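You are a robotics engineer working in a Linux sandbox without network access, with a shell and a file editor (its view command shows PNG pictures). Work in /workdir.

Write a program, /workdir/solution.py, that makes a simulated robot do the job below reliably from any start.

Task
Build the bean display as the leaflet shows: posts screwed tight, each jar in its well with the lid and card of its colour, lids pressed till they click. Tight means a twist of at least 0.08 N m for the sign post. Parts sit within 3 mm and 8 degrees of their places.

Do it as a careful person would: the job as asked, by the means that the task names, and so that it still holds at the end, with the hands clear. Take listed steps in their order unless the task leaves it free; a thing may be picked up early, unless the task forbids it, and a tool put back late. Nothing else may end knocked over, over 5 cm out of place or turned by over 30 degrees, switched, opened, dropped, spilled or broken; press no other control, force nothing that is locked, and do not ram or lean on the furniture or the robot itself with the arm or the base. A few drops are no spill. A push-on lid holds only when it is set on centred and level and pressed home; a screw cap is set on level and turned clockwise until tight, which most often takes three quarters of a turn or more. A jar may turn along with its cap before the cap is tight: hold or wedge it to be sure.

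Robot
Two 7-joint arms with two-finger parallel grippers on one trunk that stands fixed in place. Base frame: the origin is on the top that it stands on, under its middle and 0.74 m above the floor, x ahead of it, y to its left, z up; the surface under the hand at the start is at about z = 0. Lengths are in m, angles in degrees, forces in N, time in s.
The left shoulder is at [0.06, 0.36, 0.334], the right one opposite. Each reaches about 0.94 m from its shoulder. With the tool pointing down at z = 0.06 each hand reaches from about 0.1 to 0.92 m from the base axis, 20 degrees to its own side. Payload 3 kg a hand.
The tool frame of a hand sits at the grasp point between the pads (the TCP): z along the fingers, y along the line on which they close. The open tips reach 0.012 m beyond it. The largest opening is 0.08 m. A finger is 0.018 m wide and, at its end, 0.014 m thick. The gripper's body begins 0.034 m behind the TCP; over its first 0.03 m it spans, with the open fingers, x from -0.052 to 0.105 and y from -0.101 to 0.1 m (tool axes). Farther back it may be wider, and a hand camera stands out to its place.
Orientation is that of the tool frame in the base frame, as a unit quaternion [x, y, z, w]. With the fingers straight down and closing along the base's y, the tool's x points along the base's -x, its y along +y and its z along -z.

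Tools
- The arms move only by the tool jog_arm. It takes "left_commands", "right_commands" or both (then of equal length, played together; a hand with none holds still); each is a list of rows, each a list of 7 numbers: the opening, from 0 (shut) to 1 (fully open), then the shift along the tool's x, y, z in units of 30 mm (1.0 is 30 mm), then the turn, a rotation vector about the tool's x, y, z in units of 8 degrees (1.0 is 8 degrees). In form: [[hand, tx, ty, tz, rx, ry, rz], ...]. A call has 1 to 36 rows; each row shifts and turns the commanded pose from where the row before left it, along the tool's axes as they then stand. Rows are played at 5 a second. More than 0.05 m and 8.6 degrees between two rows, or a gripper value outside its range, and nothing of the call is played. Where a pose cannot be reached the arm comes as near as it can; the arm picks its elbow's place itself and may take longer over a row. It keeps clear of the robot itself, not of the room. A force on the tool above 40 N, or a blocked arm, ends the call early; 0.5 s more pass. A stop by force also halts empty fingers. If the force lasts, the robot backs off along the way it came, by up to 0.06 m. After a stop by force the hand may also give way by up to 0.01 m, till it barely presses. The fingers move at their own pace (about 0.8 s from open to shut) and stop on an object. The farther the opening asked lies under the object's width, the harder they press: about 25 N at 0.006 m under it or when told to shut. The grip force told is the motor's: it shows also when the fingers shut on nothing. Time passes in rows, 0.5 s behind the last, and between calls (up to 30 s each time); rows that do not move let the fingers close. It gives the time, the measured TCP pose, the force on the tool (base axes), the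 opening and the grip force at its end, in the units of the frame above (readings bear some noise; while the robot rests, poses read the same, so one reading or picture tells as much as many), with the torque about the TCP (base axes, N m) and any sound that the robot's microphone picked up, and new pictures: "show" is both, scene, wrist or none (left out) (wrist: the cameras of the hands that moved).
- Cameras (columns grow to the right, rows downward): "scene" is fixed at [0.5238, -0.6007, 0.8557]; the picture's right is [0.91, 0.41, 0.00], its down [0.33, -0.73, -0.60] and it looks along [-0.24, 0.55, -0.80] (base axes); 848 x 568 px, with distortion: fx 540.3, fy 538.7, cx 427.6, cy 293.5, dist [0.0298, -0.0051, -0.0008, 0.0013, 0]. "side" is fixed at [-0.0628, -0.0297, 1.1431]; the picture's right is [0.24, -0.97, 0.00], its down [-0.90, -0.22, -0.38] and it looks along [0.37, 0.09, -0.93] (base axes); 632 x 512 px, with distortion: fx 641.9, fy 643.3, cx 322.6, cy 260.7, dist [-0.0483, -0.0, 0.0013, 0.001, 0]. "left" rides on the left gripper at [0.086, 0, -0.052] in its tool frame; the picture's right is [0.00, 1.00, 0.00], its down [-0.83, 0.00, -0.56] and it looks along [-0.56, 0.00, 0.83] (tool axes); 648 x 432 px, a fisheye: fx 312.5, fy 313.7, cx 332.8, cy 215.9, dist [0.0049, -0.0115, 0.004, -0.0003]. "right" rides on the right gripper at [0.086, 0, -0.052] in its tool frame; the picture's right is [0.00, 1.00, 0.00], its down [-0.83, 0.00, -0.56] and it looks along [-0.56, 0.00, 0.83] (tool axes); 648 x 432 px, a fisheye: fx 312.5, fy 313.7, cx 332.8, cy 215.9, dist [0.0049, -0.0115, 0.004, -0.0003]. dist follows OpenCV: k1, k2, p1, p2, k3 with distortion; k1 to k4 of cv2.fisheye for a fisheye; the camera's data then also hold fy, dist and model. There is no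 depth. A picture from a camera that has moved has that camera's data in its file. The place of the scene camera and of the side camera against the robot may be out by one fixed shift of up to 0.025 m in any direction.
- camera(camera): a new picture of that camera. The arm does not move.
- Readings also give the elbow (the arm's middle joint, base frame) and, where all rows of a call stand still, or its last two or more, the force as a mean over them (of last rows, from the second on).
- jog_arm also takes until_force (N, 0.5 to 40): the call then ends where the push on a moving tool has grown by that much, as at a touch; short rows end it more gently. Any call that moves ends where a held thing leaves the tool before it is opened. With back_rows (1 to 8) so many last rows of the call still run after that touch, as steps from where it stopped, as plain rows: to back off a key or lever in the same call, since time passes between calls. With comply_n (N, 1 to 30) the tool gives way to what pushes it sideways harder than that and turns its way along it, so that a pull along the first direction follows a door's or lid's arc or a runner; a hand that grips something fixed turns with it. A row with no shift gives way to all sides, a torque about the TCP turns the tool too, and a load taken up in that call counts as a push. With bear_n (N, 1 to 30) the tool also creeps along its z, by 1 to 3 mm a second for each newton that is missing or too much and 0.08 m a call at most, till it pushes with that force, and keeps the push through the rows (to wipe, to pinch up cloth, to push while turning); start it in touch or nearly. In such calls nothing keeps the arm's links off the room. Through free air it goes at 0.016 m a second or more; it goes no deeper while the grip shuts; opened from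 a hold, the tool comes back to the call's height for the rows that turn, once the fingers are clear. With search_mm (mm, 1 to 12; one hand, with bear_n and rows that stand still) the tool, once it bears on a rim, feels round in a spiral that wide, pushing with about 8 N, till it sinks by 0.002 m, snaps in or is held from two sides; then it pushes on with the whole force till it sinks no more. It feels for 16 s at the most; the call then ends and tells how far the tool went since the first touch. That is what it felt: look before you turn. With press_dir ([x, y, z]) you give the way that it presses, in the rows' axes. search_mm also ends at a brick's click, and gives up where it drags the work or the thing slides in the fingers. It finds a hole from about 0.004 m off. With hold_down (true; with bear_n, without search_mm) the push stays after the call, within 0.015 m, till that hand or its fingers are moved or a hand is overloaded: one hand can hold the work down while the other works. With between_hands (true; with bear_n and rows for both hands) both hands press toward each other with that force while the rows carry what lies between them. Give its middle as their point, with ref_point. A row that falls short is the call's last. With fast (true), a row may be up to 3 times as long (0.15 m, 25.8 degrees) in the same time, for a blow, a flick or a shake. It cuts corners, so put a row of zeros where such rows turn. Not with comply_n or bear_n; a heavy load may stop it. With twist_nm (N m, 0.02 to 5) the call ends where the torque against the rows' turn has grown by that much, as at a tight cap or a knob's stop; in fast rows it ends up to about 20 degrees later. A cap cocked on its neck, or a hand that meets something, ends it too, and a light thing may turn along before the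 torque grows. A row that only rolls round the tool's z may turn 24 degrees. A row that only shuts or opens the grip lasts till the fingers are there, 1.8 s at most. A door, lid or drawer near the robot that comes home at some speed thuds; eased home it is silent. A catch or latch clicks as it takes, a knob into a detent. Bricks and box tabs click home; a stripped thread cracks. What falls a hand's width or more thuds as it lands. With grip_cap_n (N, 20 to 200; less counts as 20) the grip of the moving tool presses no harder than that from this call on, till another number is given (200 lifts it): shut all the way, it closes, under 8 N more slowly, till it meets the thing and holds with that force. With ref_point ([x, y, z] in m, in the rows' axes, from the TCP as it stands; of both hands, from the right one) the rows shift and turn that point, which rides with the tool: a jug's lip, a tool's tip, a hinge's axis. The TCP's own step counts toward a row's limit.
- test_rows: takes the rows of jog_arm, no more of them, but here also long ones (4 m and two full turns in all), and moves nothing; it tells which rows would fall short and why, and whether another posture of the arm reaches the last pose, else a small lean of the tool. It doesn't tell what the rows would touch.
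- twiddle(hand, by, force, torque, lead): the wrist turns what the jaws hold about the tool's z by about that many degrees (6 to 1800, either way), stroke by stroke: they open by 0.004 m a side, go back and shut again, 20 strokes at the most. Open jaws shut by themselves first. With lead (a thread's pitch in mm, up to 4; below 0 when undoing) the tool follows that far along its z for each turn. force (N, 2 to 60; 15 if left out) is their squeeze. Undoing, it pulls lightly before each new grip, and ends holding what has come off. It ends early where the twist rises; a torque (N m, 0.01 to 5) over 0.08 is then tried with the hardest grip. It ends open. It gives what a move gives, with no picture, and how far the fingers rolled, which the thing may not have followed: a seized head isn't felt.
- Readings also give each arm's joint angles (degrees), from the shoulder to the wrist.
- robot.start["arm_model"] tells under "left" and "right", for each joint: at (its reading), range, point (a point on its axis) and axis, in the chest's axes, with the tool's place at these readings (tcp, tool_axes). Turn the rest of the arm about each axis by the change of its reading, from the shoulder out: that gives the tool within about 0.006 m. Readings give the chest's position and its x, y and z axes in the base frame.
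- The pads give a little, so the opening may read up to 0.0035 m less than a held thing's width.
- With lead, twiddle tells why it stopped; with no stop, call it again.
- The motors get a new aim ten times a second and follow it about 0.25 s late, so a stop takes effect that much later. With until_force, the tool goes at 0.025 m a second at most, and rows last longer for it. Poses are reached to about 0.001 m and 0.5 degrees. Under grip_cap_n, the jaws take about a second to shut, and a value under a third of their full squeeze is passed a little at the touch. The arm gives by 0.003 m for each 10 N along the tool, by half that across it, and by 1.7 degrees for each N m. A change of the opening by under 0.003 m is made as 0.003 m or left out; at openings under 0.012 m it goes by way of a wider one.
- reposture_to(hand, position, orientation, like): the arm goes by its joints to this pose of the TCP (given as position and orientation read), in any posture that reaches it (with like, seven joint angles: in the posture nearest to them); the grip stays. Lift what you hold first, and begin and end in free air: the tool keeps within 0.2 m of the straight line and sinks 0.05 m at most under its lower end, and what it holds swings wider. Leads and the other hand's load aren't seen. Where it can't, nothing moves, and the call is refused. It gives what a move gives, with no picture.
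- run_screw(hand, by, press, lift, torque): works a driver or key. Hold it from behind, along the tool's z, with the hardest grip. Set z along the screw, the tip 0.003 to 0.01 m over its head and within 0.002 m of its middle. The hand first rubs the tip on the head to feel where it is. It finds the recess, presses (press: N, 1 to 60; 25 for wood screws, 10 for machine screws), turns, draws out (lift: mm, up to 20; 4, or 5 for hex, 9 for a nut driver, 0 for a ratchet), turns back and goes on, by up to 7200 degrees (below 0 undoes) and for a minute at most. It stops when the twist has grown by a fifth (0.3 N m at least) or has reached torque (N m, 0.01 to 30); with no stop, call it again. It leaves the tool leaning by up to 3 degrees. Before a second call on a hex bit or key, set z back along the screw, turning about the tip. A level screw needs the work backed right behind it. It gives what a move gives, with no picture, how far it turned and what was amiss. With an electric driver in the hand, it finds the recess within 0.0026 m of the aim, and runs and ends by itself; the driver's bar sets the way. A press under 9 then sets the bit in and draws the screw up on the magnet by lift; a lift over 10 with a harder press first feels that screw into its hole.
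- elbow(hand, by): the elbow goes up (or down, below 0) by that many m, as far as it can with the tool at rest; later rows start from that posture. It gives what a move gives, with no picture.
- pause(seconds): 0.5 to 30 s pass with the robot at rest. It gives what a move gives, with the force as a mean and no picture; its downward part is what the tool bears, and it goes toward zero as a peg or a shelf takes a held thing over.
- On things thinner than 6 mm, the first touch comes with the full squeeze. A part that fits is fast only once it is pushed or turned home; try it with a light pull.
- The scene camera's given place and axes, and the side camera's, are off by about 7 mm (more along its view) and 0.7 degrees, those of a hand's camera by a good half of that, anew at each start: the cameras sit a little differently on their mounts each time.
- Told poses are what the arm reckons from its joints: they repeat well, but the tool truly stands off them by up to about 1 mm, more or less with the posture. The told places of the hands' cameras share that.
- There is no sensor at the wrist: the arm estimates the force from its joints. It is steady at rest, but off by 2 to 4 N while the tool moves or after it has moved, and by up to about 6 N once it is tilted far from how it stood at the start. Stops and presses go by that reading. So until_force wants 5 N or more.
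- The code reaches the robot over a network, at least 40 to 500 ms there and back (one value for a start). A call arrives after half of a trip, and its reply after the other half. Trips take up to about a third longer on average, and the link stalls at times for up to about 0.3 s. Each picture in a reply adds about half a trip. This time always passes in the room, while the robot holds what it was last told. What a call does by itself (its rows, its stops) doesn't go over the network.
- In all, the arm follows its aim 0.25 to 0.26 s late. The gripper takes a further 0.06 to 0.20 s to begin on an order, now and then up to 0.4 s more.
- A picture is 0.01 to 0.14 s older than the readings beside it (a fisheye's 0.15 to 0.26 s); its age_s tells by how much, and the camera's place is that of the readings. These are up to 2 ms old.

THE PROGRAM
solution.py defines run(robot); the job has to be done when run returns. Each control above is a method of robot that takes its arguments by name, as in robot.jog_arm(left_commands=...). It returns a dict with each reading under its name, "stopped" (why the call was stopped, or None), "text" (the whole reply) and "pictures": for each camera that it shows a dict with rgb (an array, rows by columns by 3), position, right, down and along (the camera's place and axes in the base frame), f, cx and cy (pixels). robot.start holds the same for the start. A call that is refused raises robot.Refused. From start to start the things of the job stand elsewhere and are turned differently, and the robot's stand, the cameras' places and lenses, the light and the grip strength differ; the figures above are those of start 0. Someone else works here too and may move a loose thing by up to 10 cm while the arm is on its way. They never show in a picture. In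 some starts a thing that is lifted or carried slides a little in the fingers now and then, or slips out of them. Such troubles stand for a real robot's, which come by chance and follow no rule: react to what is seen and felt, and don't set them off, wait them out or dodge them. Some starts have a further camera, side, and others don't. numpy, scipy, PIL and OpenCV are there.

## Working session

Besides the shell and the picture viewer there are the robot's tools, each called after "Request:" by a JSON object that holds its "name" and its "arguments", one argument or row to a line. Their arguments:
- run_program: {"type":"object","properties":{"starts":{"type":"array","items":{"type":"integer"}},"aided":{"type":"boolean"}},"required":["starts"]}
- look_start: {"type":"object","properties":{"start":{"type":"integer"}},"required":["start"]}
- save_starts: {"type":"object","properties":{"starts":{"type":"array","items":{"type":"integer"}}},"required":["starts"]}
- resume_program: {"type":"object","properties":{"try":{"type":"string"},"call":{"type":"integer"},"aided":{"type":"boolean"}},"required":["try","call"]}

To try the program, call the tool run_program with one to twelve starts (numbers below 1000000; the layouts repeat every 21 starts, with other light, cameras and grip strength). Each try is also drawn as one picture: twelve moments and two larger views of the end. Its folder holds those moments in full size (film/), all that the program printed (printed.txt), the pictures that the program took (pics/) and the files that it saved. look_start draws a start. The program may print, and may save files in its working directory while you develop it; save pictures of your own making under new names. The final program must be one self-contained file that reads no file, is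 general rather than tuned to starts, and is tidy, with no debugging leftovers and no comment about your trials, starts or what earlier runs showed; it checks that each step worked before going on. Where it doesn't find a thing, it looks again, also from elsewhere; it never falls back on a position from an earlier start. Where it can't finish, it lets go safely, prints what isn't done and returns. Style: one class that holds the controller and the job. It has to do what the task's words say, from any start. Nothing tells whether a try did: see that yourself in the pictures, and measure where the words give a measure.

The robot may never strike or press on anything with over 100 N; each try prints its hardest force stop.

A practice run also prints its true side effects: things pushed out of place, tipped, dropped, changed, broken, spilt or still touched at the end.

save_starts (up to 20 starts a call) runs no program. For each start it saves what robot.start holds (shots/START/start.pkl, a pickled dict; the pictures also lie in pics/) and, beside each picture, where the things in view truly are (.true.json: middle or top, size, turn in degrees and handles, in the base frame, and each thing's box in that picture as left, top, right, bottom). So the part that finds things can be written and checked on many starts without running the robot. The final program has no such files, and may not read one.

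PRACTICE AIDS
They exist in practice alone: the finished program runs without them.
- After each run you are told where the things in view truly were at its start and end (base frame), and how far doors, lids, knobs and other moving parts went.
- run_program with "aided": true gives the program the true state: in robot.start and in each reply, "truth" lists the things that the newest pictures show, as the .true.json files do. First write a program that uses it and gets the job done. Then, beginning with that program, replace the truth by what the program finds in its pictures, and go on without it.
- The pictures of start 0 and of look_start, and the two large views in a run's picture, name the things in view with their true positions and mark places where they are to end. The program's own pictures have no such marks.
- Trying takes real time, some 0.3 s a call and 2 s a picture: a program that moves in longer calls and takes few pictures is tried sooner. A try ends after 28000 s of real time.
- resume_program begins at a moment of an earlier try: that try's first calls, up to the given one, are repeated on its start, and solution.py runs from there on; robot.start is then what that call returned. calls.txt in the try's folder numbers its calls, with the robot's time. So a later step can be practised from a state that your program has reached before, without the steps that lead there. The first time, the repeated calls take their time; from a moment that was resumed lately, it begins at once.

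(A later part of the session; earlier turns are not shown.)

```bash
cd /workdir && ls dev && wc -l dev/p*.py
```

```text
base_x.py
bcand.py
bench.py
beval.py
beval2.py
bmatch.py
bshow.py
bsurvey.py
build.sh
calib1.py
calib2.py
cam.py
cover.py
e1.py
e2.py
e3.py
e_all.py
e_head.py
e_lib.py
e_mix.py
e_survey.py
ed.py
ev.sh
fake.py
log.sh
main.py
mont.py
montage.py
off.py
out
p1_geom.py
p2_vision.py
p3_motion.py
p4_look.py
p5_plan.py
p6_handle.py
p7_job.py
p9_run.py
plantest.py
res.sh
rtest.py
show.py
slides.py
t.py
t2.py
truth.py
watchtest.py
why.py
   446 dev/p1_geom.py
   446 dev/p2_vision.py
   279 dev/p3_motion.py
   180 dev/p4_look.py
    90 dev/p5_plan.py
   330 dev/p6_handle.py
   232 dev/p7_job.py
     4 dev/p9_run.py
    21 dev/plantest.py
  2028 total
```

```bash
cd /workdir && cat dev/p1_geom.py
```

```text
"""Builds the bean display: posts, jars, lids, cards, header sign and finials, in the leaflet's order.

Things are found with the hand cameras, which are calibrated on the display's base. Every grasp and
every way is planned against a model of the arms and of all that stands on the table. Lengths are in
metres and angles in degrees. A thing's frame has its origin in the middle of its underside, z up.
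"""
import functools
import heapq
import itertools
from types import SimpleNamespace as Record

import cv2
import numpy as np
from scipy.ndimage import gaussian_filter1d
from scipy.optimize import least_squares
from scipy.spatial.transform import Rotation

HANDS = ("left", "right")
SIDE = {"left": 1, "right": -1}
COLOURS = ("red", "green", "blue", "yellow")
STEPS = ("post", "jar", "lid", "card", "sign", "finial")
EX, EY, UP = np.eye(3)
FULL_OPENING = 0.08
CAMERA_AT = np.array([0.086, 0.0, -0.052])
CAMERA_ALONG = np.array([-0.562, 0.0, 0.827])
FOLDED = np.array([0.0, -25, 0, 130, 0, 75, 0])
# From a wrist that is rolled farther over than this, a load cannot be brought away upright.
WRIST_ROLL = 120
MOST_STRAIN = 3.0
# A way is checked each time that the hand, out to its radius, has moved by this step.
HAND_RADIUS, CHECK_STEP = 0.12, 0.012

# The base, in its own frame: x toward its back, y to the left.
BASE_TOP = 0.028
BASE_HALF = (0.064, 0.185)
HOLE_X, HOLE_Y, HOLE_RADIUS = 0.044, 0.165, 0.0033
WELL_X, WELL_RADIUS, WELL_DEPTH = 0.004, 0.0265, 0.014
SLOT_X, SLOT_HALF, SLOT_DEPTH = -0.047, (0.0025, 0.029), 0.014
STATIONS = (0.126, 0.042, -0.042, -0.126)

# The loose parts.
STUD, WOOD, PIN = 0.010, 0.095, 0.058
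WOOD_RADIUS, PIN_RADIUS, CHAMFER = 0.009, 0.004, 0.0018
JAR_RADIUS, JAR_HEIGHT, LABEL = 0.0254, 0.062, (0.014, 0.047)
LID_RADIUS, LID_HEIGHT, LID_DEPTH = 0.026, 0.015, 0.010
FINIAL_RADIUS, FINIAL_HEIGHT, FINIAL_DEPTH = 0.010, 0.026, 0.013
CARD_HALF, SIGN_HALF = (0.002, 0.028, 0.023), (0.009, 0.18, 0.0225)
SIGN_HOLE_RADIUS = 0.005
HOLDER_TOP, RACK_FLOOR = 0.018, 0.005

# The coloured discs of the leaflet's view from above.
DISC_RADIUS, DISC_HEIGHT, DISC_PITCH, LEAFLET_LEAN = 0.0118, 0.0467, 0.0417, 33
DISCS_AT = np.array([0.026, -0.102, 0.0])

# How each kind is handled: its width between the pads; how deep it goes into its seat, and how far short
# of that it may stop; the turns that leave it the same; the heights and shifts at which it may be gripped.
ROUND, FLAT = np.arange(0, 360, 15), np.array([0, 180])
HANDLING = {kind: Record(**dict(zip(("width", "depth", "short", "turns", "heights", "shifts"), row)))
            for kind, row in {
    "post": (2 * PIN_RADIUS, STUD, 0.005, ROUND, (0.136,), (0, 0.008, -0.008)),
    "jar": (2 * JAR_RADIUS, WELL_DEPTH, 0.003, ROUND, (0.043, 0.049), (0,)),
    "lid": (2 * LID_RADIUS, LID_DEPTH, 0.005, ROUND, (0.0145,), (0, 0.007, -0.007)),
    "card": (2 * CARD_HALF[0], SLOT_DEPTH, 0.002, FLAT, (0.044, 0.049), (0, 0.012, -0.012, 0.022, -0.022)),
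    "sign": (2 * SIGN_HALF[0], PIN, 0.003, FLAT, (0.038, 0.044, 0.0495), (0, 0.01, -0.01, 0.02, -0.02)),
    "finial": (2 * FINIAL_RADIUS, FINIAL_DEPTH, 0.004, ROUND, (0.0155, 0.022), (0, 0.004, -0.004, 0.0075, -0.0075)),
    "well": (0.016, WELL_DEPTH, 0.002, ROUND, (0.018,), (0,)),
}.items()}
PITCHES = (0, 15, -15, 30, -30, 42, -42, 52)
# What has fallen over may be gripped at further pitches, at these heights and widths, or from end to
# end: by its length, with the tool so far off its axis.
SIDEWAYS = (66, 78, 90, -58, -74, 147, -128)
ACROSS = {"post": ((0.115, 2 * PIN_RADIUS), (0.075, 2 * WOOD_RADIUS), (0.045, 2 * WOOD_RADIUS), (0.02, 2 * WOOD_RADIUS)),
          "jar": ((0.028, 2 * JAR_RADIUS),), "lid": ((-0.002, 2 * LID_RADIUS),)}
ENDWISE = {"jar": (JAR_HEIGHT, (0, 0.014)), "finial": (FINIAL_HEIGHT, (0.006,)), "sign": (2 * SIGN_HALF[2], (0.0085,))}
# How much more an odd grip costs for these kinds; the costs from which a slot, or a plan, is worth avoiding.
FUSSY = {"post": 4, "finial": 3}
AWKWARD_SLOT, AWKWARD_PLAN = 7, 12
# The lids leave the fingers no room to open lower down, so a card slides the last of its way by itself.
CARD_SLIDE = 0.007
# Room that the fingers leave, and how high over a seat's mouth the hand travels and takes its aim.
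APPROACH_PLAY, RELEASE_PLAY, NARROWEST, RISE, HOVER = 0.016, 0.006, 0.012, 0.055, 0.028
# A load that has moved farther than this in the fingers has slid; it is looked for at these depths.
SLID, SLIDES = 0.005, (-0.01, 0, 0.011, 0.022)
TIGHT, THREAD_PITCH, THREAD_TURN, CLICK_FORCES = 0.08, 1.0, 1000, (16, 23, 30)
# Where a post's stud feels for its hole, along and across the pads.
PECKS = [0.0006 * np.sqrt(k) * np.array([1.4 * np.cos(2.4 * k), 0.7 * np.sin(2.4 * k), 0]) for k in range(18)]
# How far the arm gives for each newton, and how far the rack or the base may be slid out of the robot's way.
GIVE, SHIFT, MOST_SHIFT = 0.0003, 0.032, 0.042
PEDESTALS = np.array([[0.06, 0.36, 0], [0.06, -0.36, 0]])

WANTED = [("post", None, 2), ("finial", None, 2), ("sign", None, 1),
          *((kind, colour, 1) for kind in ("jar", "lid", "card", "disc") for colour in COLOURS)]


# ---------------------------------------------------------------------------------------- geometry

def unit(v):
    return v / (np.linalg.norm(v, axis=-1, keepdims=True) + 1e-12)


def spin(axis, degrees):
    """The rotation matrices about an axis by one or many angles."""
    angles = np.radians(np.asarray(degrees, float))[..., None, None]
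    x, y, z = axis
    cross = np.array([[0, -z, y], [z, 0, -x], [-y, x, 0]])
    return np.eye(3) + np.sin(angles) * cross + (1 - np.cos(angles)) * (cross @ cross)


def turn_vector(matrices):
    return Rotation.from_matrix(matrices).as_rotvec(degrees=True)


def turn_matrix(vectors):
    return Rotation.from_rotvec(vectors, degrees=True).as_matrix()


def levelled(R, axis=UP):
    """R after the least turn that brings its given axis upright."""
    now = R @ axis
    cross = np.cross(now, UP)
    angle = np.degrees(np.arctan2(np.linalg.norm(cross, axis=-1), now[..., 2]))
    return turn_matrix(unit(cross) * angle[..., None]) @ R


def lean(R):
    return np.degrees(np.arccos(np.clip(R[..., 2, 2], -1, 1)))


def heading(R):
    return np.degrees(np.arctan2(R[..., 1, 0], R[..., 0, 0]))


def pointing_down(yaw=0.0, pitch=0.0):
    """The tool's axes; a positive pitch lifts the hand camera's side."""
    return spin(UP, yaw) @ np.diag([-1.0, 1.0, -1.0]) @ spin(EY, pitch)


def solid(centre, half, rounding=0.0, R=np.eye(3)):
    """A box whose upright edges are rounded; with full rounding, a cylinder."""
    return Record(centre=np.array(centre, float), half=np.array(half, float), rounding=rounding, R=R)


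def cylinder(radius, low, high, x=0.0, y=0.0):
    return solid([x, y, (low + high) / 2], [radius, radius, (high - low) / 2], radius)


def placed(solids, p, R):
    return [solid(p + R @ s.centre, s.half, s.rounding, R @ s.R) for s in solids]


def stacked(solids):
    """Many solids as one, with an axis for them in front."""
    return Record(centre=np.array([[s.centre] for s in solids]), half=np.array([[s.half] for s in solids]),
                  rounding=np.array([[s.rounding] for s in solids]), R=np.array([s.R for s in solids]))


def part(kind, p, R=np.eye(3), colour=None):
    """A thing, or a site for one; so much of it is sunk out of sight, and its host is what it sits on."""
    return Record(kind=kind, colour=colour, p=np.array(p, float), R=R, sunk=SLOT_DEPTH * (kind == "card"),
                  match=0.0, cover=0.0, host=None, parked=False)


def distance_to(body, points):
    """The signed distance of points from a solid."""
    q = np.abs((points - body.centre) @ body.R) - body.half
    x, y, z = q[..., 0] + body.rounding, q[..., 1] + body.rounding, q[..., 2]
    flat = np.hypot(np.maximum(x, 0), np.maximum(y, 0)) + np.minimum(np.maximum(x, y), 0) - body.rounding
    return np.hypot(np.maximum(flat, 0), np.maximum(z, 0)) + np.minimum(np.maximum(flat, z), 0)


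def gap_to(solids, centres, radii, enough=0.06):
    """For each of many sets of balls, its least distance from the solids, up to what is enough."""
    middle = centres.mean(1)
    extent = (np.linalg.norm(centres - middle[:, None], axis=-1) + radii).max(1)
    least = np.full(len(centres), enough)
    for body, bound in zip(solids, solids and distance_to(stacked(solids), middle) - extent):
        near = bound < least
        if near.any():
            least[near] = np.minimum(least[near], (distance_to(body, centres[near]) - radii).min(1))
    return least


def gap_between(centres, radii, others, other_radii):
    """For each of many sets of balls, its least distance from other balls."""
    square = ((centres ** 2).sum(-1)[..., None] + (others ** 2).sum(-1)[..., None, :]
              - 2 * centres @ np.swapaxes(others, -1, -2))
    return (np.sqrt(np.maximum(square, 0)) - radii[:, None] - other_radii).min((1, 2))


def balls_in(low, high, radius):
    """Balls (x, y, z, radius) that fill a box."""
    spans = [np.linspace(a + radius, b - radius, int(np.ceil((b - a) / radius / 2 - 0.1)))
             if b - a > 2.2 * radius else [(a + b) / 2] for a, b in zip(low, high)]
    return np.array(np.meshgrid(*spans, [radius])).reshape(4, -1).T


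def balls_along(start, end, radius, count):
    return np.c_[np.linspace(start, end, count), np.full(count, radius)]


@functools.lru_cache(64)
def hand_balls(hand, opening):
    """The gripper, its camera and the last link, in the tool frame."""
    pad = opening / 2
    finger = np.vstack([balls_in([-0.009, pad, -0.006], [0.009, pad + 0.0145, 0.012], 0.0025),
                        balls_in([-0.010, pad + 0.004, -0.015], [0.010, pad + 0.020, -0.007], 0.004),
                        balls_in([-0.010, pad + 0.002, -0.034], [0.010, pad + 0.026, -0.017], 0.004)])
    ring = spin(UP, np.arange(0, 360, 30)) @ [0.036, 0.0, -0.114]
    camera = np.array(list(itertools.product((-0.0085, 0.0085), repeat=3))) @ spin(EY, 34) + [0.093, 0, -0.062]
    return np.vstack([finger, finger * [1, -1, 1, 1], np.c_[ring, np.full(len(ring), 0.009)],
                      np.c_[camera, np.full(len(camera), 0.0065)],
                      balls_in([-0.021, -0.103, -0.046], [0.021, 0.103, -0.034], 0.006),
                      balls_along([0, -0.082, -0.058], [0, 0.082, -0.058], 0.023, 9),
                      balls_along([0, -0.078, -0.094], [0, 0.078, -0.094], 0.026, 8),
                      balls_in([-0.055, -0.018, -0.080], [-0.031, 0.018, -0.042], 0.006),
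                      balls_along([0.035, 0, -0.090], [0.07, 0, -0.073], 0.009, 3),
                      [[0.093, 0, -0.062, 0.015], [0, 0, -0.088, 0.034], [0, 0, -0.150, 0.045],
                       [0, SIDE[hand] * 0.062, -0.130, 0.032]]])


# What each kind of thing takes up, in its own frame.
BULK = {
    "base": [solid([0, 0, BASE_TOP / 2], [*BASE_HALF, BASE_TOP / 2], 0.004)],
    "post": [cylinder(WOOD_RADIUS, -STUD, WOOD), cylinder(PIN_RADIUS, WOOD, WOOD + PIN)],
    "jar": [cylinder(JAR_RADIUS, 0, JAR_HEIGHT)],
    "lid": [cylinder(LID_RADIUS, 0, LID_HEIGHT)],
    "card": [solid([0, 0, CARD_HALF[2]], CARD_HALF)],
    "sign": [solid([0, 0, SIGN_HALF[2]], SIGN_HALF)],
    "finial": [cylinder(FINIAL_RADIUS, 0, FINIAL_HEIGHT)],
    "well": [cylinder(WELL_RADIUS, 0, WELL_DEPTH)],
    "holder": [solid([0, 0, HOLDER_TOP / 2], [0.023, 0.052, HOLDER_TOP / 2])],
    "rack": [solid([0, 0, 0.008], [0.045, 0.082, 0.008])],
    "leaflet": [solid([0.086, 0, 0.127], [0.005, 0.215, 0.156], R=spin(EY, 33)),
                solid([0.13, 0, 0.03], [0.07, 0.215, 0.03])],
}
# The table and the walls ahead and behind; the robot's mast, and the berth that it gives its arms' feet.
ROOM = [solid([0.3, 0, -0.5], [1.5, 1.5, 0.5]), solid([1.215, 0, 0.5], [0.5, 1.5, 1]),
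        solid([-0.95, 0, 0.5], [0.5, 1.5, 1])]
MAST = [cylinder(0.052, 0, 0.07), cylinder(0.04, 0, 0.09), solid([-0.02, 0, 0.096], [0.094, 0.028, 0.013], 0.005),
        solid([-0.09, 0, 0.55], [0.021, 0.021, 0.47], 0.021, spin(EY, -11.3))]
FEET = [piece for x, y, _ in PEDESTALS for piece in (
    cylinder(0.101, 0, 0.158, x, y), cylinder(0.076, 0, 0.3, x, y), cylinder(0.092, 0.2, 0.42, x, y),
    solid([x - 0.078, y, 0.02], [0.085, 0.102, 0.02], 0.01))]
# Until the table has been surveyed, anything may stand here.
UNSEEN = [solid([0.35, 0, 0.09], [0.4, 0.9, 0.09]), solid([0.67, 0, 0.135], [0.1, 0.9, 0.135])]


def bulk_of(thing, margin=0.0):
    return [solid(s.centre, s.half + margin, s.rounding + margin, s.R)
            for s in placed(BULK[thing.kind], thing.p, thing.R)]


def balls_of(kind):
    """Balls that stand for a thing, in its own frame."""
    return np.vstack([balls_in(s.centre - s.half, s.centre + s.half, max(s.half.min(), 0.005)) for s in BULK[kind]])


def middle_of(thing):
    return thing.p + thing.R @ BULK[thing.kind][-1].centre


def centred_at(thing, middle, R):
    """A copy of a thing, loose, with its middle at a point."""
    return altered(thing, p=middle - R @ BULK[thing.kind][-1].centre, R=R, sunk=0.0, host=None)


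def laid(thing, middle, R):
    """A copy of a thing that rests on the table on one of its sides, with its middle over a point."""
    thing = centred_at(thing, middle, R)
    return altered(thing, p=thing.p - UP * min(s.centre[2] - np.abs(R[2]) @ s.half for s in bulk_of(thing)))


def is_fallen(thing):
    return lean(thing.R) > 25


def apart(a, b):
    """How far two poses are apart, with a turn counted at a lever of 5 cm."""
    return np.linalg.norm(a.p - b.p) + 0.05 * np.radians(np.linalg.norm(turn_vector(a.R @ b.R.T)))


def settle(thing, site):
    thing.p, thing.R, thing.sunk, thing.host = site.p, site.R, site.sunk, site.host


def is_in(thing, site):
    """Whether a thing is straight in a site's seat, if not yet quite home."""
    off = middle_of(thing) - middle_of(site)
    high = HANDLING[site.kind].short + 0.002 + CARD_SLIDE * (site.kind == "card")
    return np.linalg.norm(off[:2]) < 0.004 and off[2] < high and lean(site.R.T @ thing.R) < 6


def altered(original, **changes):
    return Record(**{**vars(original), **changes})


def root(thing):
    """What a thing sits on in the end, short of the table."""
    return thing if thing.host is None else root(thing.host)


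def off_robot(point):
    """The level direction away from the nearest of the robot's mast and pedestals."""
    return unit(min([point * [1, 1, 0], *((point - PEDESTALS) * [1, 1, 0])], key=np.linalg.norm))


def midway(things, lengthwise):
    """The pose on the table amid some things, with its y along the given direction."""
    return (np.mean([thing.p for thing in things], 0) * [1, 1, 0],
            spin(UP, np.degrees(np.arctan2(-lengthwise[0], lengthwise[1]))))


def grip_at(place, R, width, cost):
    """A grip, as the thing's pose in the tool frame, from the tool's pose in the thing's."""
    return Record(p=-R.T @ place, R=R.T, width=width, cost=cost)


def grips_for(kind, pitches=PITCHES):
    """The grips on a thing that stands, the plainest first."""
    how, grips = HANDLING[kind], []
    for height, shift, pitch in itertools.product(how.heights, how.shifts, pitches):
        R = pointing_down(90, pitch)
        lowest = 0.0025 + 0.012 * abs(R[2, 2]) + 0.009 * abs(R[2, 0])
        cost = abs(pitch) / 20 + abs(shift) / (max(how.shifts) or 1) * 0.8 + abs(height - how.heights[0]) / 0.007
        grips.append(grip_at([0, shift, max(height, lowest)], R, how.width, cost * FUSSY.get(kind, 1)))
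    return sorted(grips, key=lambda grip: grip.cost)


def rescue_grips(kind):
    """The further grips on a thing that has fallen over."""
    length, offsets = ENDWISE.get(kind, (0, ()))
    grips = [altered(grip, cost=3 + grip.cost / 8) for grip in grips_for(kind, SIDEWAYS)]
    for (height, width), shift, pitch in itertools.product(ACROSS.get(kind, ()), (0.008, -0.008), (-42, *SIDEWAYS)):
        grips.append(grip_at([0, shift, height], pointing_down(90, pitch), width, 6))
    for offset, pitch in itertools.product(offsets, PITCHES):
        grips.append(grip_at([offset, 0, length / 2], spin(EY, 90) @ pointing_down(90, pitch), length, 7))
    return grips


def batches(grips):
    """The grips in batches of like cost and width, the plainest first."""
    def likeness(grip):
        return grip.cost >= 1, grip.cost >= 2.5, grip.width

    return [list(batch) for _, batch in itertools.groupby(sorted(grips, key=likeness), likeness)]


def tool_at(thing, grip, turns):
    """The tool's poses for a grip on a thing, turned about the thing's axis."""
    R = thing.R @ spin(UP, turns) @ grip.R.T
    return thing.p - R @ grip.p, R


# -------------------------------------------------------------------------------------- kinematics

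def arm_from(start, hand):
    """An arm's joints and the balls that stand for its links, in the base frame."""
    model = start["arm_model"][hand]
    chest, origin = np.array(start["chest axes"]).T, np.array(start["chest position"])
    point, axis = np.array(model["point"]) @ chest.T + origin, unit(np.array(model["axis"]) @ chest.T)
    R = Rotation.from_matrix(chest @ np.array(model["tool_axes"]).T).as_matrix()
    tcp = chest @ model["tcp"] + origin
    shoulder, upper, elbow, wrist = point[1], point[2], point[3], point[5]
    forearm = axis[4] * np.sign(axis[4] @ (elbow - wrist))
    inner = -SIDE[hand] * axis[5]
    links = [(1, balls_along(shoulder - 0.07 * axis[1], shoulder + 0.07 * axis[1], 0.064, 3)),
             (1, balls_along(0.7 * shoulder + 0.3 * upper, 0.1 * shoulder + 0.9 * upper, 0.064, 4)),
             (3, balls_along(elbow - 0.055 * axis[3], elbow + 0.055 * axis[3], 0.060, 3)),
             (4, balls_along(wrist + 0.31 * forearm, wrist + 0.21 * forearm, 0.062, 3)),
             (4, balls_along(wrist + 0.16 * forearm + 0.06 * inner,
                             wrist + 0.06 * forearm + 0.08 * inner, 0.044, 3)),
             (4, balls_along(wrist + 0.075 * inner, wrist, 0.056, 3)),
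             (5, balls_along(tcp - 0.19 * R[:, 2], tcp - 0.25 * R[:, 2], 0.048, 2))]
    return Record(at=np.array(model["at"]), limits=np.array(model["range"]).T, point=point, axis=axis,
                  tcp=tcp, R=R, balls=np.vstack([balls for _, balls in links]),
                  link=np.concatenate([[link] * len(balls) for link, balls in links]))


def link_motions(arm, q):
    """How each link is turned and shifted in the postures q, from where the model has it."""
    R, t = np.tile(np.eye(3), (len(q), 1, 1)), np.zeros((len(q), 3))
    turns, shifts = [], []
    for j in range(7):
        pivot = R @ arm.point[j] + t
        R = R @ spin(arm.axis[j], q[:, j] - arm.at[j])
        t = pivot - R @ arm.point[j]
        turns.append(R)
        shifts.append(t)
    return np.stack(turns, 1), np.stack(shifts, 1)


def tool_pose(arm, q):
    turns, shifts = link_motions(arm, q)
    return turns[:, 6] @ arm.tcp + shifts[:, 6], turns[:, 6] @ arm.R


def link_balls(arm, q):
    turns, shifts = link_motions(arm, q)
    return np.einsum("nmij,mj->nmi", turns[:, arm.link], arm.balls[:, :3]) + shifts[:, arm.link]


def solve_arm(arm, q, p, R, rounds=30, ease=True):
    """Postures near q that bring the tool to the poses, and which of them truly do."""
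    q = np.array(q, float)
    low, high = arm.limits[0] + 3, arm.limits[1] - 3
    for count in range(rounds + 1):
        turns, shifts = link_motions(arm, q)
        tip = turns[:, 6] @ arm.tcp + shifts[:, 6]
        twist = np.radians(turn_vector(R @ np.swapaxes(turns[:, 6] @ arm.R, 1, 2)))
        error = np.c_[p - tip, 0.3 * twist]
        if count == rounds:
            return q, np.linalg.norm(error, axis=1) < 0.001
        axes = np.einsum("njab,jb->nja", turns, arm.axis)
        pivots = np.einsum("njab,jb->nja", turns, arm.point) + shifts
        jacobian = np.concatenate([np.cross(axes, tip[:, None] - pivots), 0.3 * axes], 2)
        room = np.minimum(q - low, high - q)
        willing = np.clip(room / 8, 0.03, 1)[..., None]
        drift = np.zeros_like(q)
        if ease and count < rounds - 4:
            drift = np.radians(np.clip(12 - room, 0, 12) * np.sign(low + high - 2 * q)) / 3
        normal = np.swapaxes(jacobian, 1, 2) @ (jacobian * willing) + 1e-4 * np.eye(6)
        rest = error - np.einsum("nj,njk->nk", drift, jacobian)
        step = np.degrees(drift + ((jacobian * willing) @ np.linalg.solve(normal, rest[..., None]))[..., 0])
        q = np.clip(q + step / np.maximum(1, np.abs(step).max(1, keepdims=True) / 20), low, high)


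def seed_postures(arm, hand, p, R):
    """For each pose, first guesses with the elbow upright and swung to either side."""
    offset = p - 0.2 * R[:, :, 2] - arm.point[0]
    bearing = -SIDE[hand] * np.degrees(np.arctan2(offset[:, 1], offset[:, 0]))
    roll = bearing + SIDE[hand] * heading(R @ np.diag([-1.0, 1.0, -1.0]))
    seeds = []
    for swing, wrist in ((0, 0), (45, 50), (-45, -50), (20, 110), (-20, -110)):
        q = np.tile([swing, 15, -swing, 140, wrist, 25 if abs(wrist) < 90 else 0, -wrist], (len(p), 1)) * 1.0
        q[:, 0] += bearing
        q[:, 6] = (q[:, 6] + roll + 225) % 360 - 225
        seeds.append(np.clip(q, arm.limits[0] + 10, arm.limits[1] - 10))
    return np.stack(seeds, 1)


def strain(arm, q):
    """How awkward postures are: near a joint's end, or with the elbow or the wrist swung out."""
    room = np.minimum(q - arm.limits[0], arm.limits[1] - q)
    room[..., 3] = np.minimum(room[..., 3] * 2, q[..., 3] - 30)
    return ((np.clip(1 - room / 22, 0, None) ** 2).sum(-1) * 3
            + (q[..., 0] / 110) ** 4 + (q[..., 2] / 110) ** 2 + (q[..., 4] / 110) ** 2)
```

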